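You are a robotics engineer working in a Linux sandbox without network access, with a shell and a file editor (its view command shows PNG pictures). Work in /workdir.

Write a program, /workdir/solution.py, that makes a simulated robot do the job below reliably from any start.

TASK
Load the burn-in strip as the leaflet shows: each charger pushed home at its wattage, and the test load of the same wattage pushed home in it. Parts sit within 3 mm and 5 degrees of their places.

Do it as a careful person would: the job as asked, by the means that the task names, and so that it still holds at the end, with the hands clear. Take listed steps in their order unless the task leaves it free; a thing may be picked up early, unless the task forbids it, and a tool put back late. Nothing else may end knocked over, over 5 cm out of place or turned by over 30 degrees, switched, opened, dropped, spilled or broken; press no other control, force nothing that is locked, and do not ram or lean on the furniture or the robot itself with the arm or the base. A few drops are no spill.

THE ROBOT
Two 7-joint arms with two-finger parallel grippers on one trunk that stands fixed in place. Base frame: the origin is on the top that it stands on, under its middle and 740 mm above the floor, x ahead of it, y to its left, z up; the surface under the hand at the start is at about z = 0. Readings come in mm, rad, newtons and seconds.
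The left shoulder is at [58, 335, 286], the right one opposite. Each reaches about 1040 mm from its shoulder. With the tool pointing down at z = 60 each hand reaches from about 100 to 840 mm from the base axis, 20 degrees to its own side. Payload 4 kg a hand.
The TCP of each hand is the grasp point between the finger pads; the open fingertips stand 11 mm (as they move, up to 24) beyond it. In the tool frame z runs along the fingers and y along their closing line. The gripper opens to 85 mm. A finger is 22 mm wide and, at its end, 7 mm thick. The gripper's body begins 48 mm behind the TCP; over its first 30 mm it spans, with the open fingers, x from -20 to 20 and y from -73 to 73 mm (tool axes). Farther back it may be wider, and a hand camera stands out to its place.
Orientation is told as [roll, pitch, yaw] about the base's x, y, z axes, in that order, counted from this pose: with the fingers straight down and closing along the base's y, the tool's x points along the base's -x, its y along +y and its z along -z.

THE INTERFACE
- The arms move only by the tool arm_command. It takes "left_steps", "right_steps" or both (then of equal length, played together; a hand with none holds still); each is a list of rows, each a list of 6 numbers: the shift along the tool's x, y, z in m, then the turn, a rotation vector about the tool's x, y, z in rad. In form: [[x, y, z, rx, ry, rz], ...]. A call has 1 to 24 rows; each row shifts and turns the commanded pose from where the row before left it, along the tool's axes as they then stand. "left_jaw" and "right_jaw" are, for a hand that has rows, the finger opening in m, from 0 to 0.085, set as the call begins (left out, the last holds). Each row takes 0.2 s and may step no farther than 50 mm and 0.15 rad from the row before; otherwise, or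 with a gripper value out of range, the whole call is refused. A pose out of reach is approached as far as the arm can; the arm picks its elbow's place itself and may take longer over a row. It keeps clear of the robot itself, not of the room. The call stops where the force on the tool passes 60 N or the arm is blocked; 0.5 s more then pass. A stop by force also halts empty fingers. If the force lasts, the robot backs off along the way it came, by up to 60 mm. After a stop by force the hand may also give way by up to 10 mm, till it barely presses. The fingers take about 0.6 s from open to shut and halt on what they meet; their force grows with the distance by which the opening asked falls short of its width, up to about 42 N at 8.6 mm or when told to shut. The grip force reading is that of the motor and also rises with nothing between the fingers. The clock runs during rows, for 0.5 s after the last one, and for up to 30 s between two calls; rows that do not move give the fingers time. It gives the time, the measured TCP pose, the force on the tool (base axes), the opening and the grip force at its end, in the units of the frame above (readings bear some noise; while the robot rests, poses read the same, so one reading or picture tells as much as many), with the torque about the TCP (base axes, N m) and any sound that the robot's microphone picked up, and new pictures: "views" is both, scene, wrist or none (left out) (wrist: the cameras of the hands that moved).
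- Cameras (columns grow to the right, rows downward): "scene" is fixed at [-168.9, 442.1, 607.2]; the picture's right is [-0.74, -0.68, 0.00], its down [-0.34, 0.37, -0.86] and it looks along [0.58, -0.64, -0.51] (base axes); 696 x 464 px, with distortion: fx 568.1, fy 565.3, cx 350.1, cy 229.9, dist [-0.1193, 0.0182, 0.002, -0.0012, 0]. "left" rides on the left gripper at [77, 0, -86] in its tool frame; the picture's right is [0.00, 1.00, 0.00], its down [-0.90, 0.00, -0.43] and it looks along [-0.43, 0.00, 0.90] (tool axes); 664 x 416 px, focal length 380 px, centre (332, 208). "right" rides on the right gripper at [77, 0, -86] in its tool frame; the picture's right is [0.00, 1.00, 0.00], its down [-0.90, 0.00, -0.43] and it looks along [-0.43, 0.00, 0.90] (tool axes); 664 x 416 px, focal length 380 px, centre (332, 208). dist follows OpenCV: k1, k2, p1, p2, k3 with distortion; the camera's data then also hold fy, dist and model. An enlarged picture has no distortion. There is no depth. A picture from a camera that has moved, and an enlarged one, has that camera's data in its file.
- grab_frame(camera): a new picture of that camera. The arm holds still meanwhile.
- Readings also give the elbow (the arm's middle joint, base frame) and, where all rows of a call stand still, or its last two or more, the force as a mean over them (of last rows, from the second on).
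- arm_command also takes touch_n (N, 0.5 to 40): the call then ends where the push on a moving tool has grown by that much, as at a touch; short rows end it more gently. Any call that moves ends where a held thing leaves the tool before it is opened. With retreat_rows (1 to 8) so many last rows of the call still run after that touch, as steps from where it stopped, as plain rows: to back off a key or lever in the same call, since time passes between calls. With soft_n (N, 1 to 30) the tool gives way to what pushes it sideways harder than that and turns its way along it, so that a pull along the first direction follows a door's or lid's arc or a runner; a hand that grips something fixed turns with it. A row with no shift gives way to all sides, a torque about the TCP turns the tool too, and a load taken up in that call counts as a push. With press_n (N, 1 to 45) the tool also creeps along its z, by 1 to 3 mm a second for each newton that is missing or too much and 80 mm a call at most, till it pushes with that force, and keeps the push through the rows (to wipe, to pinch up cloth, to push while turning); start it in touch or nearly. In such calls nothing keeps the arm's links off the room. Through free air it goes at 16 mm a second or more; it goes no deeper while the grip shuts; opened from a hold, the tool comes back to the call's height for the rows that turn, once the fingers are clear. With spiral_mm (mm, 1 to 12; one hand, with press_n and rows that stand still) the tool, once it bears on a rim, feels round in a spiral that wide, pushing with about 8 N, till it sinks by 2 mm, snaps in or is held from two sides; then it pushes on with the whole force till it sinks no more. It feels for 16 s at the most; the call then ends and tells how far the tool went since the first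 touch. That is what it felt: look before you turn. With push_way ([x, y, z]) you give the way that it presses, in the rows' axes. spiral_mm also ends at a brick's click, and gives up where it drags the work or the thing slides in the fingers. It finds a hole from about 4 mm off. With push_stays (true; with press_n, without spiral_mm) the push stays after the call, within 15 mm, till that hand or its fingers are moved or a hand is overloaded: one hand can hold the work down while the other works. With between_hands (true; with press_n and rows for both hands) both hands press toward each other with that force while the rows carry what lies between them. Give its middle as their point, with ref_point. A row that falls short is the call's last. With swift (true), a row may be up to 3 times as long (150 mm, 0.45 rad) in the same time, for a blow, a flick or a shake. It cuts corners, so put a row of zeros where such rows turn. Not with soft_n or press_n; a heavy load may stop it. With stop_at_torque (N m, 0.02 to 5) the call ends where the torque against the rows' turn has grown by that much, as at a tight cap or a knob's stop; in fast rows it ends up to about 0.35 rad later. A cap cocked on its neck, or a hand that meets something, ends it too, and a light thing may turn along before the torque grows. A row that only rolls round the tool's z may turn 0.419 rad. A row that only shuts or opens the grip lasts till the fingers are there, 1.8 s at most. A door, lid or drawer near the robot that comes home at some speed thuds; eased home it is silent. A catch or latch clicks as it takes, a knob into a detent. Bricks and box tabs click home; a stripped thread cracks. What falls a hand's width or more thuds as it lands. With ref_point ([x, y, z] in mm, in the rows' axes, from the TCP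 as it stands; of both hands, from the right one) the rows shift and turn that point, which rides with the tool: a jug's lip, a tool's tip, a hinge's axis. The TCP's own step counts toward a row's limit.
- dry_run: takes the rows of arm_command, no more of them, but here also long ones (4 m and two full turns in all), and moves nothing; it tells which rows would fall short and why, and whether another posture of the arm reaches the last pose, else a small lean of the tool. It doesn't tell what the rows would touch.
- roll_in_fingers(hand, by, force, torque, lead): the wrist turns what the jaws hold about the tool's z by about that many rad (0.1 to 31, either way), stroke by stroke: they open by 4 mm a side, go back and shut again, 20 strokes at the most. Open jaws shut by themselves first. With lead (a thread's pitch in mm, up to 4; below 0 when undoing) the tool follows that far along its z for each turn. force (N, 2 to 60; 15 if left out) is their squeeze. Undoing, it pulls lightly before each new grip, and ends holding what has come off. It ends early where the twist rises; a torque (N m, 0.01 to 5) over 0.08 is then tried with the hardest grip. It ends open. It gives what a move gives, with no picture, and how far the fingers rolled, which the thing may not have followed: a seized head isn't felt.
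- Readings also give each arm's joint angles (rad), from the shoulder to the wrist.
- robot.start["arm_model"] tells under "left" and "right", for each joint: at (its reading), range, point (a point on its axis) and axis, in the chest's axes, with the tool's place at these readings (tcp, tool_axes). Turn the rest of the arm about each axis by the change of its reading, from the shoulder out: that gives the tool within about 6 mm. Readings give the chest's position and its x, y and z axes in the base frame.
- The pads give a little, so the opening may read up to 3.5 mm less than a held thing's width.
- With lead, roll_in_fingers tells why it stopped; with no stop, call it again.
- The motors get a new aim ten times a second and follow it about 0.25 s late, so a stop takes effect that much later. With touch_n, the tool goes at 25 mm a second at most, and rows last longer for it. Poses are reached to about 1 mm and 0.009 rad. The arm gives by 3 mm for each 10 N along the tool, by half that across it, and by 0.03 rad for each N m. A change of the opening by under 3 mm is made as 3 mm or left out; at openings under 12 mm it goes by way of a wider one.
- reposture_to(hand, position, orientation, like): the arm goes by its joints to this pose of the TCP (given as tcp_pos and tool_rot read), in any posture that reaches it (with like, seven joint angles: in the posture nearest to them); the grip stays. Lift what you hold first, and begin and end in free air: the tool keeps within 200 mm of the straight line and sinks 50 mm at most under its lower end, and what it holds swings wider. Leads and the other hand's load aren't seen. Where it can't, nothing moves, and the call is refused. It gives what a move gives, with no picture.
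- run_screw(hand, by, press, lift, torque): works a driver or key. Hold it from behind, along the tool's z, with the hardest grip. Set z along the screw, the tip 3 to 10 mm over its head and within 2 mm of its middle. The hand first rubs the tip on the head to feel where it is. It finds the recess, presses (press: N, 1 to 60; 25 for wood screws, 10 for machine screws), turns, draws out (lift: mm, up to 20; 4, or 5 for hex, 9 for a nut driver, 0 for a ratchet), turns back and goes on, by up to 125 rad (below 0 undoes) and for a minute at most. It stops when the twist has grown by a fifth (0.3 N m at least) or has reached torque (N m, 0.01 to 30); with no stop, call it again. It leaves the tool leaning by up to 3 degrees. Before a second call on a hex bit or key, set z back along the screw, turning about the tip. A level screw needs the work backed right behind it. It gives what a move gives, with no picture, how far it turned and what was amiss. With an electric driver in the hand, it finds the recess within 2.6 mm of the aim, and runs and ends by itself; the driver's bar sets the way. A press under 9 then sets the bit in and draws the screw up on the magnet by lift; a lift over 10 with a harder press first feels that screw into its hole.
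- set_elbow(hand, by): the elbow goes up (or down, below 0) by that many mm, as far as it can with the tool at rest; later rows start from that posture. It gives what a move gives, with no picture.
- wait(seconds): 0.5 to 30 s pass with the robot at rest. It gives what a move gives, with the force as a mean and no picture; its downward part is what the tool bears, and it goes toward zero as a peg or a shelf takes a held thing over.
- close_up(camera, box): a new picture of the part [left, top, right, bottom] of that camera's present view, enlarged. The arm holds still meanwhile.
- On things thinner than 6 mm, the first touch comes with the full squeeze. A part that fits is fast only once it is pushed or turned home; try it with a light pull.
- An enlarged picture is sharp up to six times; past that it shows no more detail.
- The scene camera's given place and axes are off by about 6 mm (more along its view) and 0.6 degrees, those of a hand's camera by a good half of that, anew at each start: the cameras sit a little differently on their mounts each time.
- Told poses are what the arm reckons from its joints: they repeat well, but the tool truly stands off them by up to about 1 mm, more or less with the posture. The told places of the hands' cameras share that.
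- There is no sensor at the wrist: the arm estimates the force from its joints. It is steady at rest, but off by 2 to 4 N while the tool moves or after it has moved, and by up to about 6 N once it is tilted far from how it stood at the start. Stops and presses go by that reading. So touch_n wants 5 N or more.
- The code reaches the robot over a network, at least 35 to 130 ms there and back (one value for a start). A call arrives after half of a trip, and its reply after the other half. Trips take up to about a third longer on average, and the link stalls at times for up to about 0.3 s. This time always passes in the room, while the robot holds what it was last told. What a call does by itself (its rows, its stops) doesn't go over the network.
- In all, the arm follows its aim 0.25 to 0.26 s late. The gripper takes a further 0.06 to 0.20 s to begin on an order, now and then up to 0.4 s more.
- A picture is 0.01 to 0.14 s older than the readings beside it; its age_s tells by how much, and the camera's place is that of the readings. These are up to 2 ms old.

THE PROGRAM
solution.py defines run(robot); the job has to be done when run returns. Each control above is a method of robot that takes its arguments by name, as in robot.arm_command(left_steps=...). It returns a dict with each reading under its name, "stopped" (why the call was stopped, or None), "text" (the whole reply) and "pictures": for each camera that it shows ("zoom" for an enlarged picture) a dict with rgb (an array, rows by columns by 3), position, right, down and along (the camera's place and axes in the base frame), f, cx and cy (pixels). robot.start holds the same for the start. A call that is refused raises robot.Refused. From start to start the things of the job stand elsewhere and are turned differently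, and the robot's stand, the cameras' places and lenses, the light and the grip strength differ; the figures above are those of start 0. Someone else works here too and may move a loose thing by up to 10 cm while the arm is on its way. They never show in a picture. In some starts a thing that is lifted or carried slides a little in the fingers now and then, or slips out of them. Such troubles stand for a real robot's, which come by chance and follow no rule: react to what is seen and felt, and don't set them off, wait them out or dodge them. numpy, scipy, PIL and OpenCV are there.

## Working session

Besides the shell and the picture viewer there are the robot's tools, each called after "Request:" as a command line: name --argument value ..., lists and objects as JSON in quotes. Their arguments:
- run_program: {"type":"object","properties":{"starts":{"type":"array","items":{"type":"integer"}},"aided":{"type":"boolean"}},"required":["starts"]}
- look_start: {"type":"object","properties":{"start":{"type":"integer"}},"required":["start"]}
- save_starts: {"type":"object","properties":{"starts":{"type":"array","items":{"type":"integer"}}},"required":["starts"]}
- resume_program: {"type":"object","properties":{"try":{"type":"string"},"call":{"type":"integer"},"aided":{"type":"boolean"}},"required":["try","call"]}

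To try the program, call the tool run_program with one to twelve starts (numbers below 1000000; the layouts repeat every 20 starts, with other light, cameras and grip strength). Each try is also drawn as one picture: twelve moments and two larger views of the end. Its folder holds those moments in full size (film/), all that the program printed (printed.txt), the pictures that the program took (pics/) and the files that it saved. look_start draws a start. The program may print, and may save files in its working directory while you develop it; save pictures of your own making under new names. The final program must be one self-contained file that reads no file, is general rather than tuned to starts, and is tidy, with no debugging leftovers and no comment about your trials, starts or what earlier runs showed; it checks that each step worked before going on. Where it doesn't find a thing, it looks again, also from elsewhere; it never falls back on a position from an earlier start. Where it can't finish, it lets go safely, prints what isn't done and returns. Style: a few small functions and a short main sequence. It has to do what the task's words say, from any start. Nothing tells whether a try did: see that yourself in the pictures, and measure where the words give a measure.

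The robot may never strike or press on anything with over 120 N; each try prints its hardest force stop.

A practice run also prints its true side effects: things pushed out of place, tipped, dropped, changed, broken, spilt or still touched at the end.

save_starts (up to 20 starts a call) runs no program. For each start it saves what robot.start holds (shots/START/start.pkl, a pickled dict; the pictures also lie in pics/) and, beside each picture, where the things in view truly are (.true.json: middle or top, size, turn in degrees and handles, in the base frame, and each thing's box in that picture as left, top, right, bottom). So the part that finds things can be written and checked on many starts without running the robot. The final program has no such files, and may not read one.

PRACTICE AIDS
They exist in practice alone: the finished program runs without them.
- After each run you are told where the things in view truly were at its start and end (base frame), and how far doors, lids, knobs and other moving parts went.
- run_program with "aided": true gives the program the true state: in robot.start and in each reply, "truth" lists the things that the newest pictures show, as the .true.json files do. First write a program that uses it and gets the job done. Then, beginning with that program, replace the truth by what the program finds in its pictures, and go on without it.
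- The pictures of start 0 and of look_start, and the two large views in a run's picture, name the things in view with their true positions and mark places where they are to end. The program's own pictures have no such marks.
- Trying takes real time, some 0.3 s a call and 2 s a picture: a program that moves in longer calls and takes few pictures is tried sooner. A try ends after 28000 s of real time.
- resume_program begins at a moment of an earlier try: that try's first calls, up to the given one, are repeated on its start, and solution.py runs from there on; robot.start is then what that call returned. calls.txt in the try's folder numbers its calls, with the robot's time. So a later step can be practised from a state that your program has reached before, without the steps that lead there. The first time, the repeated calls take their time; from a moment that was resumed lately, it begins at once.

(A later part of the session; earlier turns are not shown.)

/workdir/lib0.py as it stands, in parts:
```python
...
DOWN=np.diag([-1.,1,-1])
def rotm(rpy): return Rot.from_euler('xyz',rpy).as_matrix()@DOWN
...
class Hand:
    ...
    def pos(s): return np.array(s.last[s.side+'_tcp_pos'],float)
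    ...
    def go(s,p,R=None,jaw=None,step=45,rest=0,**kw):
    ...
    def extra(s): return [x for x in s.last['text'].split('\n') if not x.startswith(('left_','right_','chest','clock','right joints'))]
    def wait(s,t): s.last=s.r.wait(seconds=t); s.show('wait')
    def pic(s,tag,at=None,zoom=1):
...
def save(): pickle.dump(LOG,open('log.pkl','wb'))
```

View /workdir/pics/a.png

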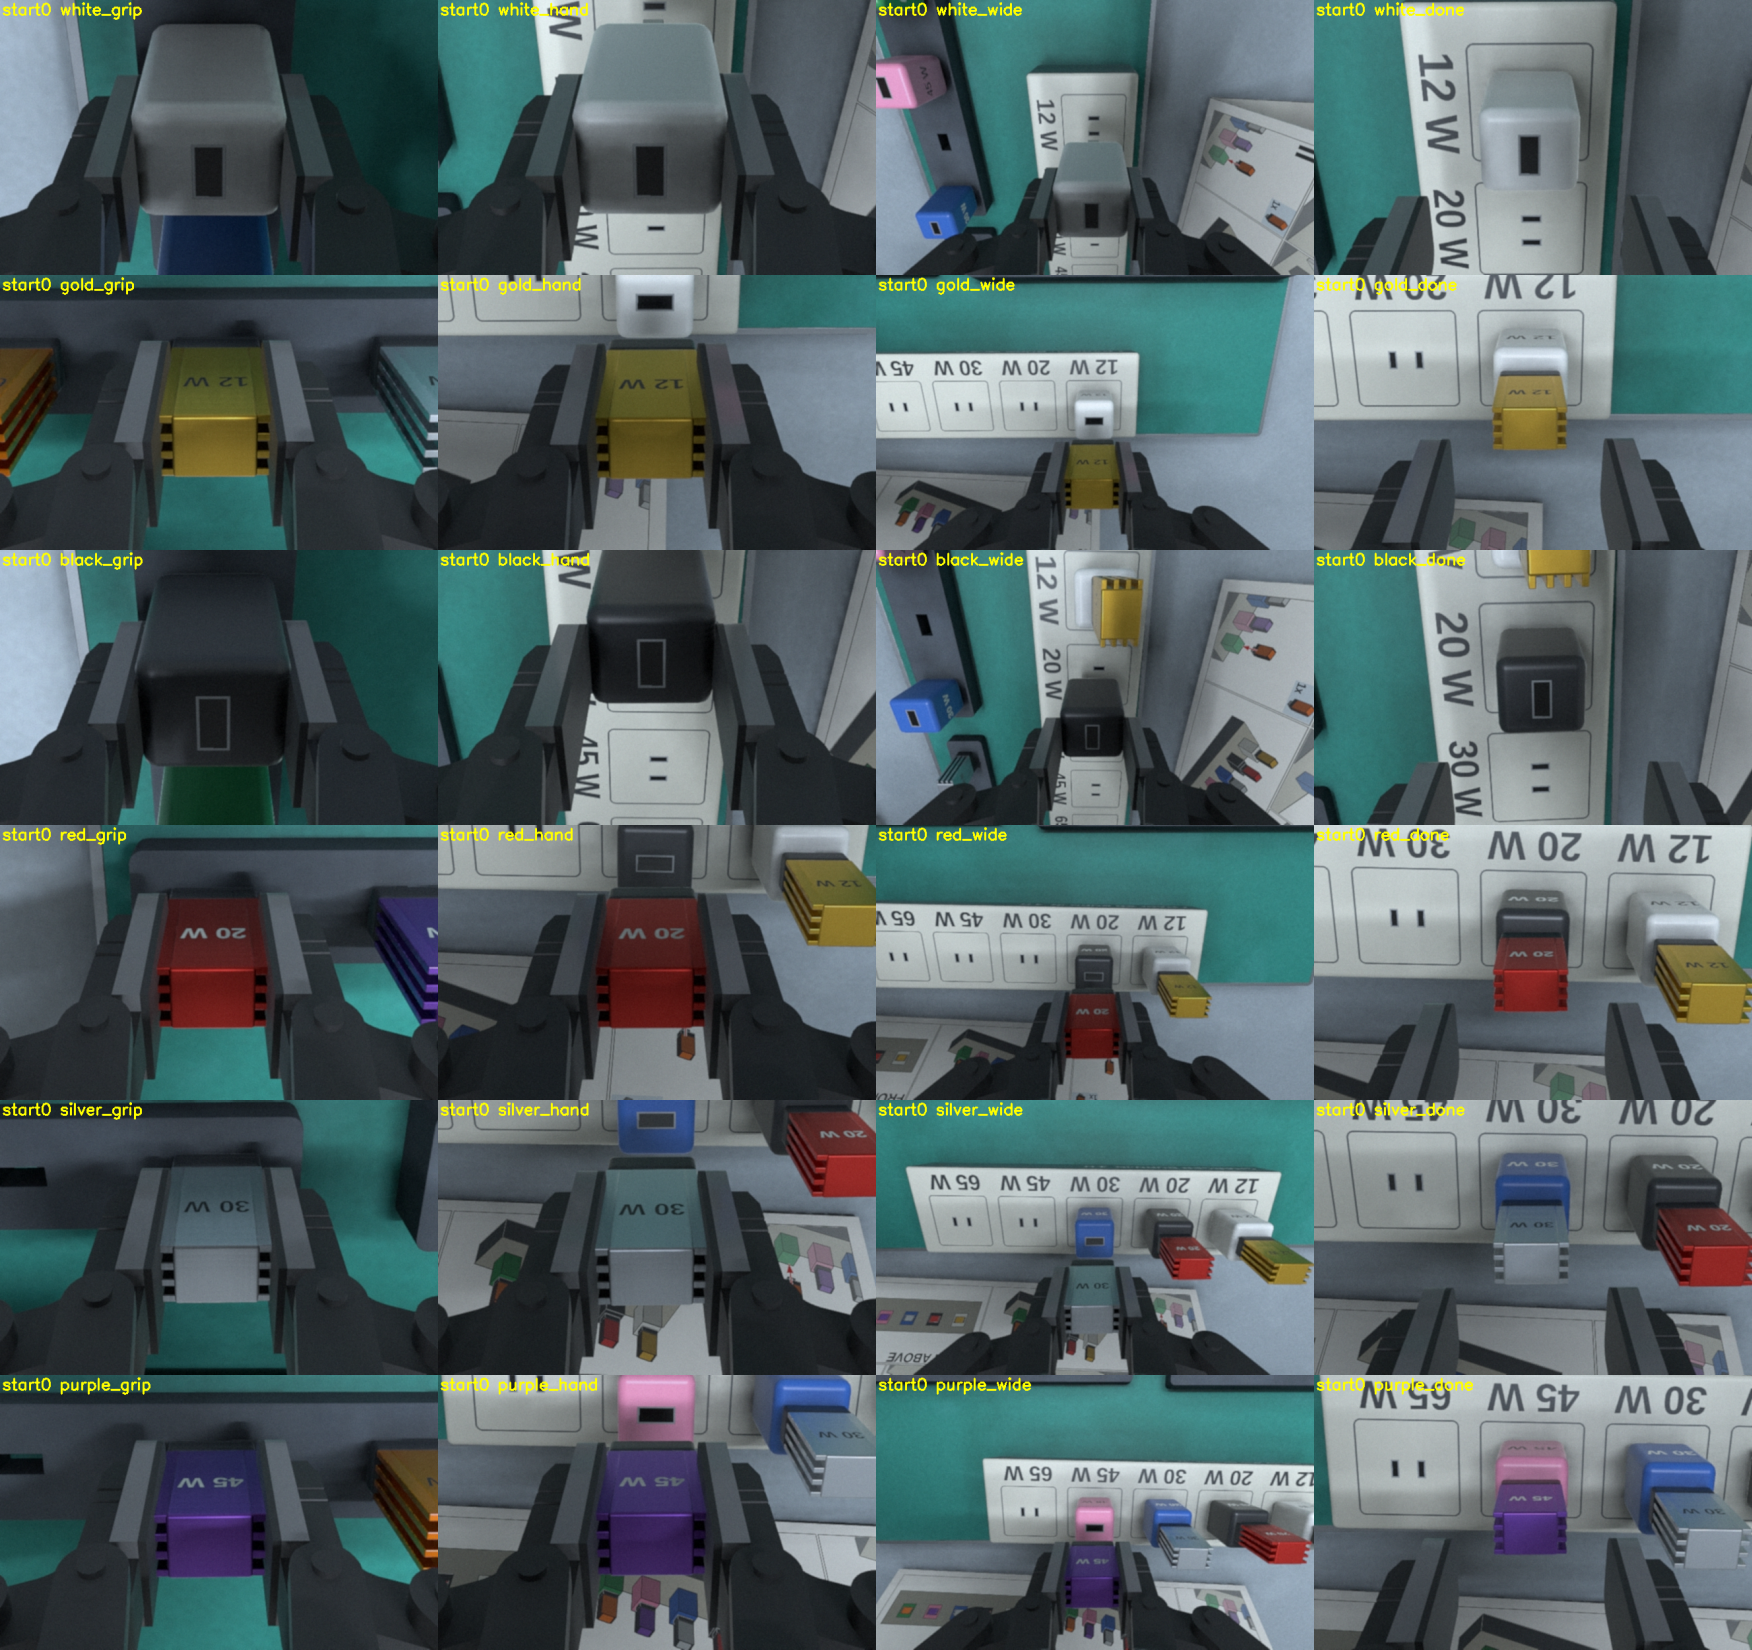

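```bash
cd /workdir; sed -e 's/ t [0-9.]* \[.*//' runs/006_start0/printed.txt | cut -c1-400 | sed -n '46,54p'; cat lib0.py > solution.py; cat >> solution.py <<'E'
STEPS=[('white','gold'),('black','red'),('blue','silver'),('pink','purple'),('green','orange')]
K={}
def upd(r):
    T=r['truth']; T=T['things'] if isinstance(T,dict) else T
    for t in T:
        if t['name'].endswith(('charger','load')): n=t['name'].split()[0]
        else: n=t['name'].split()[-1]
        if n in K and n in('strip','leaflet','pallet','bin') and np.abs(np.array(K[n]['centre'])-t['centre']).max()>3: print('EV moved',n,K[n]['centre'],K[n]['yaw'],t['centre'],t['yaw'])
        K[n]=t
def run(robot):
    L=Hand(robot,'left');R=Hand(robot,'right');up=np.array([0,0,1.])
    upd(robot.start)
    L.go([350,450,330])
    R.go([300,-150,330],[0,0,0]);upd(R.pic('all'))
    c=np.array(K['pallet']['centre'])
    Y=dict(black=275,green=215,pink=155,white=95,blue=35,silver=-48,gold=-104,orange=-160,purple=-216,red=-272)
    def socket(k,j):
        s=K['strip'];a=np.radians(s['yaw']+90);M=Rot.from_euler('z',a).as_matrix()
        return np.array([*s['centre'][:2],[54,96][j]])+M@[8,120-60*k,0],M
    try:
      for k,pair in enumerate(STEPS):
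        for j,n in enumerate(pair):
            print('=====',n)
            top=np.array([c[0]-68,c[1]+Y[n],[73,66][j]])
            d=top[:2]-[58,-334]
            if j==0:
                t=np.arcsin(max(0,np.sqrt(max(0,250**2-d[0]**2))-d[1])/309); ori=Rot.from_euler('zx',[-np.pi/2,-t]).as_matrix()@DOWN
            else:
                t=np.arcsin(max(0,np.sqrt(max(0,260**2-d[1]**2))-d[0])/309); ori=rotm([0,t,0])
            H=[58,51][j];way=(ori.T@-up).tolist()
            g=top-[0,0,2]
            R.go([*top[:2],200],ori,jaw=[52,42][j])
            R.go(g+55*up,rest=2);upd(R.pic(n+'_pre',top,2.5))
            if np.abs(np.array(K[n]['centre'][:2])-top[:2]).max()>2: print('EV part moved',K[n]);continue
            R.go(g,step=20,rest=1)
            R.go(g,jaw=0);R.pic(n+'_grip',top-10*up,2)
            R.go(g+25*up,step=8)
            R.go([*top[:2],215]);
            sock,M=socket(k,j)
            r=R.go([*sock[:2],215],M@ori)
            if r['stopped'] or R.last['right_opening']<10:
                R.wait(1);upd(R.pic(n+'_lost'));upd(robot.grab_frame(camera='scene'));print('EV lost',n,K[n],R.extra(),'tcp',R.pos);R.go([*R.pos[:2],215]);break
            upd(R.pic(n+'_wide'))
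            sock,M=socket(k,j)
            hov=sock+(H-2+55)*up
            R.go([*sock[:2],215],M@ori);R.go(hov,rest=2);upd(R.pic(n+'_hand',R.pos-14*up,1.8))
            p=np.array(K[n]['centre']);off=p-R.pos+[0,0,H/2-2]
            print('EV held' if np.abs(off).max()>1.9 or K[n]['tilt']>1 else 'held',n,np.round(off,1),K[n]['yaw'],K[n]['tilt'],R.last['right_opening'])
            if R.last['right_opening']<10: print('EV lost late',n,K[n]);R.go([*R.pos[:2],215]);break
            dz=-off[2]
            R.go(sock+(H-2+dz+15)*up,step=15,rest=2)
            r=R.go(R.cp,press_n=35,spiral_mm=4,push_way=way)
            if 'snap' not in r['text']: print('EV no snap',n,R.extra())
            R.go(R.cp,jaw=[48,38][j]);
            R.go(R.cp+55*up,step=20,rest=1);upd(R.pic(n+'_done',sock+30*up,2));print('done',n,K[n]['centre'],K[n]['yaw'],K[n]['tilt'],sock)
            R.go([*R.cp[:2],200])
    finally: save()
E
```

```text
   TRUE [('black charger', [396.0, -90.0, 101.0], -90.0, 0)]
go cmd [396. -90. 114.] err [ 2.7  1.  16.2] [-2. -5. -2.] F [-4.2, -6.0, 36.7] o 32.0 41.6 None
go cmd [396. -90. 114.] err [ 3.7  0.5 -0.3] [ 25. -52. -25.] F [-0.8, -0.5, 0.9] o 32.0 41.6 stopped in row 1 (right hand): it sank and bears again, or is held from two sides; the commanded pose is now the measured one
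['the right tool went since the first touch: [1.1, -0.4, -16.5]', 'heard: snap', 'stopped in row 1 (right hand): it sank and bears again, or is held from two sides; the commanded pose is now the measured one']
   TRUE [('black charger', [400.0, -89.0, 67.0], -91.0, 0)]
   short of home 19.700000000000003
go cmd [399.7 -89.5 113.7] err [ 0.   0.  -0.1] [0. 0. 0.] F [-1.2, -1.1, -0.1] o 48.3 0.0 None
go cmd [399.7 -89.5 173.7] err [-0.3 -0.5  0.2] [ 2. -2. -0.] F [-0.2, -1.3, -0.1] o 48.3 0.1 None
   TRUE [('black charger', [400.0, -89.0, 67.0], -91.0, 0)]
```

Request:
run_program --starts '[1,2,3,4,5,6,7,8,9,10,11,12]' --aided true

```text
start 1: the program ran to its end; ended at 230 s after 143 calls; force stops 0; side effects: none; picture: runs/007_start1/film.png
truly, at the start (base frame, mm): gold test load middle [262.0, -304.0, 41.0], turned -90.0 degrees; black charger middle [262.0, 75.0, 44.0], turned -90.0 degrees; red test load middle [262.0, -472.0, 41.0], turned -90.0 degrees; blue charger middle [262.0, -165.0, 44.0], turned -90.0 degrees; silver test load middle [262.0, -248.0, 41.0], turned -90.0 degrees; purple test load middle [262.0, -416.0, 41.0], turned -90.0 degrees; orange test load middle [262.0, -360.0, 41.0], turned -90.0 degrees; burn-in leaflet middle [599.0, -154.0, 133.0], turned -94.0 degrees; burn-in strip middle [388.0, -200.0, 33.0], turned -90.0 degrees; burn-in pallet middle [330.0, -200.0, 16.0], turned -90.0 degrees
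truly, at the end (base frame, mm): white charger middle [396.0, -80.0, 67.0], turned -90.0 degrees; gold test load middle [396.0, -80.0, 113.0], turned -90.0 degrees; black charger middle [397.0, -140.0, 70.0], turned -90.0 degrees; red test load middle [398.0, -141.0, 121.0], turned -89.0 degrees; blue charger middle [274.0, -132.0, 47.0], turned -24.0 degrees; silver test load middle [262.0, -248.0, 41.0], turned -90.0 degrees; purple test load middle [262.0, -416.0, 41.0], turned -90.0 degrees; green charger middle [397.0, -320.0, 67.0], turned -89.0 degrees; orange test load middle [397.0, -319.0, 118.0], turned -89.0 degrees; burn-in strip middle [388.0, -200.0, 33.0], turned -90.0 degrees; burn-in pallet middle [330.0, -200.0, 16.0], turned -90.0 degrees; burn-in leaflet middle [599.0, -154.0, 133.0], turned -94.0 degrees; blue t-shirt middle [307.0, 403.0, 44.0], its own corners (two of the hem, then the upper outer ends) [[213.0, 395.0, 3.0], [317.0, 421.0, 2.0], [226.0, 278.0, 12.0], [239.0, 462.0, 1.0]], the middle of its top edge [416.0, 372.0, 4.0], 12% lying open; parts bin middle [625.0, -650.0, 63.0], turned -90.0 degrees
0, 0.4] o 42.5 0.0 None t 195.8 [-1.25  0.2  -1.26  2.2   0.21  1.07  3.  ]
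go cmd [ 262. -360.  119.] err [-0.2  0.1 -0.8] [1. 0. 2.] F [1.3, -1.9, -0.6] o 42.5 0.1 None t 197.2 [-0.91  0.43 -1.01  2.35  0.48  0.8   2.67]
EV moved pallet [445.0, -510.0, -228.0] -90.0 [330.0, -200.0, 16.0] -90.0
EV moved pallet [330.0, -200.0, 16.0] -90.0 [445.0, -510.0, -228.0] -90.0
go cmd [ 262. -360.   64.] err [-0.4  0.2 -0.7] [1. 0. 2.] F [0.9, -0.5, 0.2] o 42.5 0.1 None t 198.6 [-0.71  0.57 -0.79  2.42  0.71  0.61  2.46]
go cmd [ 262. -360.   64.] err [-0.4  0.2 -0.6] [ 1. -1.  2.] F [1.0, -0.5, 0.2] o 24.0 48.2 None t 199.8 [-0.71  0.57 -0.79  2.42  0.71  0.61  2.46]
go cmd [ 262. -360.   89.] err [0.7 0.3 0. ] [ 1. -1.  2.] F [0.4, -1.6, 0.2] o 24.0 47.4 None t 201.3 [-0.81  0.5  -0.9   2.39  0.6   0.7   2.56]
go cmd [ 262. -360.  215.] err [ 0.8 -0.3 -0.5] [ 1. -1.  2.] F [1.4, -1.4, -1.5] o 24.0 47.6 None t 202.5 [-1.35  0.16 -1.33  2.17  0.17  1.12  3.06]
go cmd [ 396. -320.  215.] err [ 0.2  0.4 -0.5] [ 1. -1.  2.] F [1.3, -0.2, -0.6] o 24.0 48.4 None t 204.1 [-0.7   0.52 -1.06  1.81  0.4   1.27  2.65]
EV moved pallet [445.0, -510.0, -228.0] -90.0 [330.0, -200.0, 16.0] -90.0
go cmd [ 396. -320.  215.] err [ 0.   0.3 -0.5] [ 1. -1.  2.] F [1.4, -0.3, -0.6] o 24.0 47.8 None t 205.0 [-0.71  0.52 -1.06  1.81  0.4   1.27  2.65]
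go cmd [ 396. -320.  200.] err [ 0.3  0.1 -0.5] [ 1. -1.  2.] F [1.1, -0.3, 0.5] o 24.0 47.6 None t 206.2 [-0.69  0.54 -1.04  1.84  0.43  1.23  2.63]
held orange [ 0.7 -0.1  1. ] -90.0 0 24.0
go cmd [ 396. -320.  159.] err [ 0.3  0.2 -1.2] [1. 0. 2.] F [0.1, -1.1, 0.1] o 24.0 48.1 None t 207.8 [-0.65  0.6  -0.99  1.9   0.49  1.12  2.58]
go cmd [ 396. -320.  159.] err [  0.    0.8 -17.9] [ 4. -5. 13.] F [1.4, -0.7, 5.4] o 24.0 48.0 None t 226.0 [-0.63  0.63 -0.97  1.93  0.52  1.08  2.56]
['the right tool went since the first touch: [0.4, 0.3, -1.4]']
EV no snap orange ['the right tool went since the first touch: [0.4, 0.3, -1.4]']
go cmd [ 396.  -319.2  141.1] err [ 0.1  0.  -0.1] [ 1.  3. -0.] F [1.0, -0.6, 0.0] o 37.6 0.1 None t 227.6 [-0.63  0.63 -0.97  1.93  0.52  1.08  2.56]
go cmd [ 396.  -319.2  196.1] err [-0.6 -1.1 -1.9] [ 1.  2. -0.] F [-0.1, -0.1, 0.6] o 37.6 0.0 None t 229.0 [-0.7   0.55 -1.05  1.85  0.44  1.21  2.63]
done orange [397.0, -319.0, 118.0] -89.0 0 [ 396. -320.   96.]
go cmd [ 396.  -319.2  200. ] err [-0.5 -0.7 -2.9] [-0.  2.  0.] F [-0.3, -0.2, 1.2] o 37.6 0.0 None t 229.9 [-0.7   0.54 -1.05  1.84  0.44  1.22  2.64]

start 2: the program ran to its end; ended at 191 s after 143 calls; force stops 0; side effects: none; picture: runs/007_start2/film.png
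truly, at the start (base frame, mm): white charger middle [262.0, -55.0, 44.0], turned -90.0 degrees; gold test load middle [262.0, -254.0, 41.0], turned -90.0 degrees; black charger middle [262.0, 125.0, 44.0], turned -90.0 degrees; red test load middle [262.0, -422.0, 41.0], turned -90.0 degrees; blue charger middle [262.0, -115.0, 44.0], turned -90.0 degrees; silver test load middle [262.0, -198.0, 41.0], turned -90.0 degrees; pink charger middle [262.0, 5.0, 44.0], turned -90.0 degrees; purple test load middle [262.0, -366.0, 41.0], turned -90.0 degrees; green charger middle [262.0, 65.0, 44.0], turned -90.0 degrees; orange test load middle [262.0, -310.0, 41.0], turned -90.0 degrees; burn-in leaflet middle [592.0, -131.0, 133.0], turned -90.0 degrees; burn-in strip middle [388.0, -150.0, 33.0], turned -90.0 degrees; burn-in pallet middle [330.0, -150.0, 16.0], turned -90.0 degrees
truly, at the end (base frame, mm): white charger middle [-3.0, -127.0, 15.0], turned 32.0 degrees; gold test load middle [262.0, -254.0, 41.0], turned -90.0 degrees; black charger middle [396.0, -90.0, 67.0], turned -90.0 degrees; red test load middle [396.0, -89.0, 113.0], turned -90.0 degrees; blue charger middle [396.0, -150.0, 67.0], turned -90.0 degrees; silver test load middle [396.0, -149.0, 113.0], turned -90.0 degrees; pink charger middle [259.0, -39.0, 46.0], turned -179.0 degrees; purple test load middle [262.0, -366.0, 41.0], turned -90.0 degrees; green charger middle [396.0, -270.0, 67.0], turned -90.0 degrees; orange test load middle [396.0, -270.0, 113.0], turned -90.0 degrees; burn-in strip middle [388.0, -150.0, 33.0], turned -90.0 degrees; burn-in pallet middle [330.0, -150.0, 16.0], turned -90.0 degrees; burn-in leaflet middle [592.0, -131.0, 133.0], turned -90.0 degrees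; blue t-shirt middle [306.0, 453.0, 44.0], its own corners (two of the hem, then the upper outer ends) [[213.0, 445.0, 3.0], [317.0, 471.0, 2.0], [226.0, 328.0, 12.0], [239.0, 512.0, 1.0]], the middle of its top edge [416.0, 422.0, 4.0], 12% lying open; parts bin middle [625.0, -600.0, 63.0], turned -90.0 degrees
2 -0.4] [ 0. -2.  0.] F [-0.6, 0.0, 1.0] o 42.4 0.0 None t 170.9 [-0.66  0.08 -0.77  2.21  0.04  1.05  3.01]
go cmd [ 262. -310.  119.] err [-0.2  0.6 -0.7] [-0. -1. -2.] F [0.5, 0.7, 1.0] o 42.4 0.2 None t 172.3 [-0.5   0.32 -0.7   2.36  0.26  0.73  2.74]
go cmd [ 262. -310.   64.] err [ 0.  -0.1 -0.2] [-0. -1. -2.] F [-0.2, 0.5, 0.2] o 42.4 0.2 None t 173.7 [-0.35  0.49 -0.55  2.43  0.46  0.51  2.55]
go cmd [ 262. -310.   64.] err [ 0.  -0.2 -0.1] [-0. -1. -2.] F [-0.3, 0.3, 0.1] o 24.1 38.9 None t 175.2 [-0.35  0.49 -0.55  2.43  0.46  0.51  2.55]
go cmd [ 262. -310.   89.] err [-0.5  0.3  0. ] [-0. -2. -2.] F [-1.4, -0.3, -0.6] o 24.1 38.8 None t 176.6 [-0.43  0.41 -0.64  2.4   0.37  0.61  2.63]
go cmd [ 262. -310.  215.] err [-0.4  0.3  0.8] [-0. -2. -2.] F [-0.4, 0.0, -0.8] o 24.1 39.4 None t 177.8 [-0.73  0.04 -0.82  2.18  0.02  1.11  3.04]
go cmd [ 396. -270.  215.] err [ 0.  -0.1 -0.8] [-0. -2. -2.] F [-0.4, 1.3, -0.2] o 24.1 38.4 None t 179.3 [-0.42  0.42 -0.79  1.8   0.25  1.22  2.69]
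go cmd [ 396. -270.  215.] err [ 0.2 -0.1  0.1] [-0. -1. -2.] F [-0.7, 1.1, -0.2] o 24.1 39.1 None t 180.2 [-0.42  0.42 -0.79  1.8   0.25  1.22  2.69]
go cmd [ 396. -270.  200.] err [-0.1 -0.3  0.1] [-0. -1. -2.] F [-0.3, 1.1, 0.5] o 24.1 38.9 None t 181.3 [-0.41  0.44 -0.78  1.83  0.27  1.18  2.67]
held orange [0.1 0.3 0.4] -90.0 0 24.1
go cmd [ 396.  -270.   159.6] err [ 0.  -0.2 -0.3] [-0. -1. -2.] F [1.3, 0.6, -0.6] o 24.1 38.9 None t 183.0 [-0.38  0.51 -0.75  1.89  0.32  1.06  2.63]
go cmd [ 396.  -270.   159.6] err [  0.4   0.  -23.6] [-0. -1. -2.] F [-0.6, 1.3, 1.6] o 24.1 38.5 stopped in row 1 (right hand): it sank and bears again, or is held from two sides; the commanded pose is now the measured one t 187.8 [-0.36  0.55 -0.73  1.92  0.36  1.    2.6 ]
['the right tool went since the first touch: [0.1, 0.0, -6.1]', 'heard: snap', 'stopped in row 1 (right hand): it sank and bears again, or is held from two sides; the commanded pose is now the measured one']
go cmd [ 396.4 -270.   136. ] err [ 0.1  0.  -0.1] [0. 2. 0.] F [-0.2, 1.4, 0.7] o 37.6 0.1 None t 188.9 [-0.36  0.55 -0.72  1.92  0.36  1.    2.6 ]
go cmd [ 396.4 -270.   191. ] err [ 0.2 -0.4 -0.4] [0. 0. 0.] F [-1.0, 0.8, -0.2] o 37.6 0.1 None t 190.3 [-0.41  0.46 -0.78  1.84  0.29  1.15  2.66]
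done orange [396.0, -270.0, 113.0] -90.0 0 [ 396. -270.   96.]
go cmd [ 396.4 -270.   200. ] err [ 0.1 -0.5  0. ] [0. 0. 0.] F [-0.1, 0.8, -1.0] o 37.6 0.1 None t 191.1 [-0.42  0.45 -0.79  1.82  0.27  1.18  2.66]

start 3: the program ran to its end; ended at 297 s after 193 calls; force stops 0; side effects: none; picture: runs/007_start3/film.png
truly, at the start (base frame, mm): white charger middle [262.0, -55.0, 44.0], turned -90.0 degrees; gold test load middle [262.0, -254.0, 41.0], turned -90.0 degrees; black charger middle [262.0, 125.0, 44.0], turned -90.0 degrees; red test load middle [262.0, -422.0, 41.0], turned -90.0 degrees; blue charger middle [262.0, -115.0, 44.0], turned -90.0 degrees; silver test load middle [262.0, -198.0, 41.0], turned -90.0 degrees; pink charger middle [262.0, 5.0, 44.0], turned -90.0 degrees; purple test load middle [262.0, -366.0, 41.0], turned -90.0 degrees; green charger middle [262.0, 65.0, 44.0], turned -90.0 degrees; orange test load middle [262.0, -310.0, 41.0], turned -90.0 degrees; burn-in strip middle [388.0, -150.0, 33.0], turned -90.0 degrees; burn-in leaflet middle [583.0, -158.0, 133.0], turned -95.0 degrees; burn-in pallet middle [330.0, -150.0, 16.0], turned -90.0 degrees
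truly, at the end (base frame, mm): white charger middle [396.0, -30.0, 67.0], turned -89.0 degrees; gold test load middle [396.0, -34.0, 118.0], turned -89.0 degrees; black charger middle [396.0, -90.0, 68.0], turned -89.0 degrees; red test load middle [397.0, -90.0, 118.0], turned -89.0 degrees; blue charger middle [396.0, -150.0, 67.0], turned -90.0 degrees; silver test load middle [396.0, -150.0, 113.0], turned -90.0 degrees; pink charger middle [396.0, -210.0, 67.0], turned -90.0 degrees; purple test load middle [396.0, -210.0, 113.0], turned -90.0 degrees; green charger middle [396.0, -270.0, 67.0], turned -90.0 degrees; orange test load middle [396.0, -270.0, 113.0], turned -90.0 degrees; burn-in strip middle [388.0, -150.0, 33.0], turned -90.0 degrees; burn-in leaflet middle [583.0, -158.0, 133.0], turned -95.0 degrees; burn-in pallet middle [330.0, -150.0, 16.0], turned -90.0 degrees; blue t-shirt middle [307.0, 453.0, 44.0], its own corners (two of the hem, then the upper outer ends) [[213.0, 445.0, 3.0], [317.0, 471.0, 2.0], [226.0, 328.0, 12.0], [239.0, 512.0, 1.0]], the middle of its top edge [416.0, 421.0, 4.0], 12% lying open; parts bin middle [625.0, -600.0, 63.0], turned -90.0 degrees
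 F [-2.1, -1.9, -0.6] o 42.3 0.0 None t 273.9 [-0.5   0.06 -0.6   2.22  0.02  1.04  3.03]
go cmd [ 262. -310.  119.] err [-0.2  0.3 -1.1] [-0. -4. -3.] F [-0.5, -0.6, -0.1] o 42.3 0.0 None t 275.3 [-0.4   0.29 -0.57  2.37  0.2   0.71  2.82]
go cmd [ 262. -310.   64.] err [-0.6  0.1 -0.8] [-2. -4. -2.] F [0.1, -1.8, 0.5] o 42.3 0.0 None t 276.7 [-0.27  0.47 -0.44  2.44  0.37  0.48  2.65]
go cmd [ 262. -310.   64.] err [-0.6  0.  -0.7] [-2. -4. -2.] F [0.0, -1.8, 0.7] o 24.1 48.2 None t 278.3 [-0.27  0.46 -0.44  2.44  0.37  0.48  2.65]
go cmd [ 262. -310.   89.] err [-0.1  0.2 -0.6] [-2. -4. -2.] F [-0.5, -1.0, -1.0] o 24.1 47.5 None t 279.7 [-0.34  0.39 -0.52  2.4   0.29  0.59  2.72]
go cmd [ 262. -310.  215.] err [-0.1  0.4  0.7] [-0. -4. -2.] F [-1.1, -1.9, 0.2] o 24.1 47.6 None t 280.9 [-0.56  0.03 -0.65  2.18  0.    1.11  3.05]
go cmd [ 396. -270.  215.] err [ 0.4  0.1 -0.8] [-2.  1. -2.] F [-1.8, -1.5, -0.5] o 24.1 47.9 None t 282.4 [-0.33  0.39 -0.65  1.8   0.19  1.21  2.75]
go cmd [ 396. -270.  215.] err [ 0.  -0.2 -0.7] [-2.  1. -2.] F [-1.7, -1.4, -0.4] o 24.1 48.6 None t 283.2 [-0.33  0.39 -0.65  1.8   0.19  1.21  2.75]
go cmd [ 396. -270.  200.] err [ 0.5  0.1 -0.3] [-2.  1. -2.] F [-1.0, -2.2, 0.5] o 24.1 47.7 None t 284.4 [-0.32  0.41 -0.64  1.83  0.21  1.16  2.74]
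held orange [ 0.5 -0.1  0.8] -90.0 0 24.1
go cmd [ 396.  -270.   159.2] err [ 0.1  0.2 -0.4] [-2. -1. -2.] F [-0.9, -1.0, -1.1] o 24.1 47.7 None t 286.0 [-0.3   0.48 -0.62  1.89  0.26  1.04  2.7 ]
go cmd [ 396.  -270.   159.2] err [ -0.3   0.6 -24.1] [ 0. -1.  0.] F [-1.1, -0.4, 1.1] o 24.1 47.8 stopped in row 1 (right hand): it sank and bears again, or is held from two sides; the commanded pose is now the measured one t 294.1 [-0.28  0.52 -0.61  1.93  0.29  0.97  2.67]
['the right tool went since the first touch: [-0.3, 0.2, -7.4]', 'heard: snap', 'stopped in row 1 (right hand): it sank and bears again, or is held from two sides; the commanded pose is now the measured one']
go cmd [ 395.7 -269.4  135.1] err [ 0.   0.  -0.1] [0. 0. 0.] F [-0.8, -0.5, 0.2] o 37.4 0.1 None t 295.1 [-0.28  0.52 -0.61  1.93  0.29  0.97  2.67]
go cmd [ 395.7 -269.4  190.1] err [ 0.4  0.3 -0.7] [0. 0. 0.] F [-0.1, -2.5, -1.4] o 37.4 0.1 None t 296.5 [-0.33  0.43 -0.66  1.84  0.23  1.13  2.72]
done orange [396.0, -270.0, 113.0] -90.0 0 [ 396. -270.   96.]
go cmd [ 395.7 -269.4  200. ] err [ 0.1  0.5 -0.5] [ 0. -2.  0.] F [-1.4, -0.7, -1.7] o 37.4 0.1 None t 297.3 [-0.34  0.41 -0.66  1.83  0.22  1.16  2.73]

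start 4: the program ran to its end; ended at 291 s after 187 calls; force stops 0; side effects: none; picture: runs/007_start4/film.png
truly, at the start (base frame, mm): white charger middle [262.0, 45.0, 44.0], turned -90.0 degrees; gold test load middle [262.0, -154.0, 41.0], turned -90.0 degrees; black charger middle [262.0, 225.0, 44.0], turned -90.0 degrees; red test load middle [262.0, -322.0, 41.0], turned -90.0 degrees; blue charger middle [262.0, -15.0, 44.0], turned -90.0 degrees; silver test load middle [262.0, -98.0, 41.0], turned -90.0 degrees; pink charger middle [262.0, 105.0, 44.0], turned -90.0 degrees; purple test load middle [262.0, -266.0, 41.0], turned -90.0 degrees; green charger middle [262.0, 165.0, 44.0], turned -90.0 degrees; orange test load middle [262.0, -210.0, 41.0], turned -90.0 degrees; burn-in strip middle [388.0, -50.0, 33.0], turned -90.0 degrees; blue t-shirt middle [306.0, 553.0, 44.0], its own corners (two of the hem, then the upper outer ends) [[213.0, 545.0, 3.0], [317.0, 571.0, 2.0], [226.0, 428.0, 12.0], [238.0, 612.0, 1.0]], the middle of its top edge [416.0, 522.0, 4.0], 12% lying open; burn-in pallet middle [330.0, -50.0, 16.0], turned -90.0 degrees; burn-in leaflet middle [603.0, -126.0, 133.0], turned -91.0 degrees
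truly, at the end (base frame, mm): white charger middle [397.0, 70.0, 67.0], turned -89.0 degrees; gold test load middle [397.0, 67.0, 118.0], turned -89.0 degrees; black charger middle [397.0, 10.0, 67.0], turned -89.0 degrees; red test load middle [397.0, 7.0, 119.0], turned -90.0 degrees; blue charger middle [397.0, -50.0, 67.0], turned -89.0 degrees; silver test load middle [477.0, -99.0, 8.0], turned 117.0 degrees; pink charger middle [396.0, -110.0, 67.0], turned -90.0 degrees; purple test load middle [396.0, -109.0, 113.0], turned -90.0 degrees; green charger middle [396.0, -170.0, 67.0], turned -90.0 degrees; orange test load middle [262.0, -211.0, 41.0], turned -90.0 degrees; burn-in strip middle [388.0, -50.0, 33.0], turned -90.0 degrees; burn-in leaflet middle [603.0, -126.0, 133.0], turned -91.0 degrees; burn-in pallet middle [330.0, -50.0, 16.0], turned -90.0 degrees; blue t-shirt middle [306.0, 553.0, 44.0], its own corners (two of the hem, then the upper outer ends) [[213.0, 545.0, 3.0], [317.0, 571.0, 2.0], [226.0, 428.0, 12.0], [238.0, 612.0, 1.0]], the middle of its top edge [416.0, 522.0, 4.0], 12% lying open; parts bin middle [625.0, -500.0, 63.0], turned -90.0 degrees
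   0.48 -0.19  2.05  0.16  0.63  0.98]
['the right tool went since the first touch: [-0.3, 0.0, -11.1]', 'heard: snap', 'stopped in row 1 (right hand): it sank and bears again, or is held from two sides; the commanded pose is now the measured one']
go cmd [ 396.5 -169.6   96.6] err [0.1 0.  0. ] [0. 0. 0.] F [-0.5, 3.0, 1.9] o 48.3 0.1 None t 274.4 [ 0.3   0.48 -0.19  2.05  0.16  0.63  0.98]
go cmd [ 396.5 -169.6  151.6] err [0.7 0.4 0.3] [0. 0. 0.] F [-0.5, 1.0, -1.2] o 48.3 0.1 None t 275.8 [ 0.27  0.37 -0.23  1.97  0.12  0.81  1.01]
done green [396.0, -170.0, 67.0] -90.0 0 [ 396. -170.   54.]
go cmd [ 396.5 -169.6  200. ] err [0.6 0.6 0.4] [ 1. -2.  0.] F [-0.8, 2.1, -1.5] o 48.3 0.1 None t 276.8 [ 0.25  0.29 -0.24  1.9   0.09  0.96  1.04]
===== orange
go cmd [ 262. -210.  200.] err [0.8 0.2 0.1] [-2.  1.  2.] F [1.5, 2.4, 0.4] o 42.4 0.0 None t 279.8 [-0.02  0.05 -0.52  2.21 -0.01  0.96  2.65]
go cmd [ 262. -210.  119.] err [0.3 0.5 0.1] [-4.  3.  0.] F [-0.1, 0.3, 2.1] o 42.4 0.0 None t 281.2 [ 0.07  0.26 -0.49  2.35  0.14  0.63  2.47]
go cmd [ 262. -210.   64.] err [-0.1 -0.5 -0.1] [-4.  3.  0.] F [1.5, 1.4, -1.2] o 42.4 0.0 None t 282.6 [ 0.19  0.44 -0.37  2.43  0.3   0.39  2.32]
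go cmd [ 262. -210.   64.] err [-0.1 -0.6 -0.1] [-4.  3.  0.] F [1.5, 1.3, -1.2] o 24.0 43.7 None t 284.2 [ 0.19  0.44 -0.37  2.43  0.3   0.39  2.32]
go cmd [ 262. -210.   89.] err [0.7 0.1 0.2] [-2.  3.  0.] F [1.0, 2.1, -1.2] o 24.0 43.8 None t 285.7 [ 0.12  0.36 -0.45  2.4   0.24  0.5   2.38]
go cmd [ 262. -210.  215.] err [  0.4   0.4 -21.9] [-2. -0.  0.] F [-0.5, 2.3, 1.5] o 0.0 35.1 stopped in row 3 (right hand): the held thing left the tool; the commanded pose is now the measured one t 286.8 [-0.02  0.07 -0.53  2.22 -0.    0.93  2.64]
['stopped in row 3 (right hand): the held thing left the tool; the commanded pose is now the measured one']
go cmd [ 396. -170.  215.] err [ 0.4  0.3 -0.6] [-4.  6.  0.] F [-0.1, 3.1, 0.8] o 0.0 35.1 None t 288.1 [ 0.04  0.36 -0.49  1.79  0.14  1.11  2.56]
wait cmd [ 396. -170.  215.] err [ 0.1  0.  -0.1] [-4.  3.  0.] F [1.0, 2.8, 1.8] o 0.0 34.6 None t 289.7 [ 0.04  0.35 -0.49  1.8   0.14  1.11  2.56]
EV lost orange {'name': 'orange test load', 'centre': [262.0, -211.0, 41.0], 'size': [24.0, 15.0, 51.0], 'yaw': -90.0, 'tilt': 0, 'foot_top_z': [15.0, 66.0]} [] tcp [ 396.1 -170.   214.9]
go cmd [ 396.1 -170.   215. ] err [ 0.   0.  -0.1] [-4.  3.  0.] F [1.0, 2.8, 1.9] o 0.0 35.4 None t 290.6 [ 0.04  0.35 -0.49  1.8   0.14  1.11  2.56]

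start 5: the program ran to its end; ended at 293 s after 168 calls; force stops 1, the hardest at 60 N; side effects: none; picture: runs/007_start5/film.png
truly, at the start (base frame, mm): white charger middle [212.0, -5.0, 44.0], turned -90.0 degrees; gold test load middle [212.0, -204.0, 41.0], turned -90.0 degrees; black charger middle [212.0, 175.0, 44.0], turned -90.0 degrees; red test load middle [212.0, -372.0, 41.0], turned -90.0 degrees; blue charger middle [212.0, -65.0, 44.0], turned -90.0 degrees; silver test load middle [212.0, -148.0, 41.0], turned -90.0 degrees; pink charger middle [212.0, 55.0, 44.0], turned -90.0 degrees; purple test load middle [212.0, -316.0, 41.0], turned -90.0 degrees; green charger middle [212.0, 115.0, 44.0], turned -90.0 degrees; orange test load middle [212.0, -260.0, 41.0], turned -90.0 degrees; burn-in leaflet middle [560.0, -53.0, 133.0], turned -90.0 degrees; burn-in strip middle [338.0, -100.0, 33.0], turned -90.0 degrees; burn-in pallet middle [280.0, -100.0, 16.0], turned -90.0 degrees; blue t-shirt middle [256.0, 503.0, 44.0], its own corners (two of the hem, then the upper outer ends) [[163.0, 495.0, 3.0], [267.0, 521.0, 2.0], [176.0, 378.0, 12.0], [188.0, 562.0, 1.0]], the middle of its top edge [366.0, 471.0, 4.0], 12% lying open
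truly, at the end (base frame, mm): white charger middle [346.0, 20.0, 67.0], turned -90.0 degrees; gold test load middle [346.0, 20.0, 113.0], turned -90.0 degrees; black charger middle [212.0, 176.0, 44.0], turned -90.0 degrees; red test load middle [212.0, -372.0, 41.0], turned -90.0 degrees; blue charger middle [346.0, -100.0, 68.0], turned -89.0 degrees; silver test load middle [347.0, -99.0, 119.0], turned -90.0 degrees; pink charger middle [275.0, -234.0, 28.0], turned 2.0 degrees; purple test load middle [258.0, -138.0, 20.0], turned -103.0 degrees; green charger middle [346.0, -220.0, 67.0], turned -89.0 degrees; orange test load middle [347.0, -220.0, 118.0], turned -89.0 degrees; burn-in strip middle [338.0, -100.0, 33.0], turned -90.0 degrees; burn-in pallet middle [280.0, -100.0, 16.0], turned -90.0 degrees; burn-in leaflet middle [560.0, -53.0, 133.0], turned -90.0 degrees; blue t-shirt middle [256.0, 503.0, 44.0], its own corners (two of the hem, then the upper outer ends) [[163.0, 495.0, 3.0], [267.0, 521.0, 2.0], [176.0, 378.0, 12.0], [188.0, 562.0, 1.0]], the middle of its top edge [366.0, 471.0, 4.0], 12% lying open; parts bin middle [575.0, -550.0, 63.0], turned -90.0 degrees
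4  0.41  2.11 -0.06  0.91  1.29]
===== orange
go cmd [ 212. -260.  200.] err [ 0.5 -0.3 -0.2] [ 2.  1. -3.] F [1.6, -1.2, 0.9] o 42.0 0.0 None t 257.9 [ 0.52  0.05  0.27  2.26 -0.1   1.14  2.95]
go cmd [ 212. -260.  119.] err [ 0.1  0.  -0.2] [ 2.  3. -4.] F [-0.6, -2.1, 0.0] o 42.0 0.1 None t 259.4 [ 0.45  0.27  0.22  2.4  -0.18  0.8   3.06]
go cmd [ 212. -260.   64.] err [ 0.3 -0.5 -0.1] [ 0.  3. -3.] F [0.6, -1.5, 0.4] o 42.0 0.0 None t 260.9 [ 0.29  0.45  0.03  2.45 -0.18  0.55  3.05]
go cmd [ 212. -260.   64.] err [ 0.4 -0.5  0. ] [ 2.  1. -5.] F [0.5, -1.5, 0.4] o 24.0 42.1 None t 262.5 [ 0.29  0.45  0.03  2.45 -0.18  0.55  3.05]
go cmd [ 212. -260.   89.] err [ 1.  -0.4 -0.2] [ 2.  1. -5.] F [-0.5, -1.2, -0.5] o 24.0 41.8 None t 264.1 [ 0.19  0.37 -0.09  2.42 -0.09  0.65  2.94]
go cmd [ 212. -260.  215.] err [ 0.5 -0.7  0.3] [ 0.  1. -6.] F [-0.8, -1.2, -1.3] o 24.0 41.3 None t 265.5 [ 0.1   0.04 -0.17  2.21 -0.08  1.2   2.91]
go cmd [ 346. -220.  215.] err [ 1.2  0.4 -0.7] [ 0.  1. -4.] F [-1.4, -1.1, 0.2] o 24.0 41.9 None t 267.1 [ 0.14  0.34 -0.18  1.82 -0.04  1.28  2.84]
go cmd [ 346. -220.  215.] err [ 0.7  0.2 -0.5] [ 0.  1. -6.] F [-1.2, -1.2, 0.3] o 24.0 41.8 None t 268.1 [ 0.14  0.34 -0.18  1.83 -0.04  1.28  2.84]
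go cmd [ 346. -220.  200.] err [ 0.6 -0.2 -0.5] [ 0.  1. -4.] F [-1.0, -0.6, -0.2] o 24.0 41.6 None t 269.4 [ 0.14  0.36 -0.18  1.85 -0.04  1.23  2.84]
held orange [-0.6  1.2  0. ] -90.0 0 24.0
go cmd [ 346. -220.  160.] err [ 0.7  0.  -0.6] [ 0.  1. -4.] F [-0.3, -0.4, -0.7] o 24.0 41.4 None t 271.1 [ 0.14  0.43 -0.18  1.91 -0.03  1.11  2.83]
go cmd [ 346. -220.  160.] err [  1.1  -0.3 -18.7] [ 4. -2. 25.] F [-0.4, 0.8, 6.0] o 24.0 41.9 None t 289.4 [ 0.12  0.46 -0.22  1.93  0.    1.05  2.83]
['the right tool went since the first touch: [0.4, -0.3, -2.1]', 'stops so far: 1, the hardest at 60 N']
EV no snap orange ['the right tool went since the first touch: [0.4, -0.3, -2.1]', 'stops so far: 1, the hardest at 60 N']
go cmd [ 347.1 -220.3  141.3] err [-0.1 -0.1 -0.1] [-1. -0. -2.] F [-0.1, -0.8, -2.2] o 37.5 0.0 None t 290.9 [ 0.12  0.46 -0.22  1.93  0.    1.05  2.83]
go cmd [ 347.1 -220.3  196.3] err [ 0.1 -0.2 -3. ] [-1. -0. -2.] F [0.1, -0.9, -1.9] o 37.5 0.0 None t 292.3 [ 0.1   0.38 -0.24  1.86 -0.01  1.21  2.84]
done orange [347.0, -220.0, 118.0] -89.0 0 [ 346. -220.   96.]
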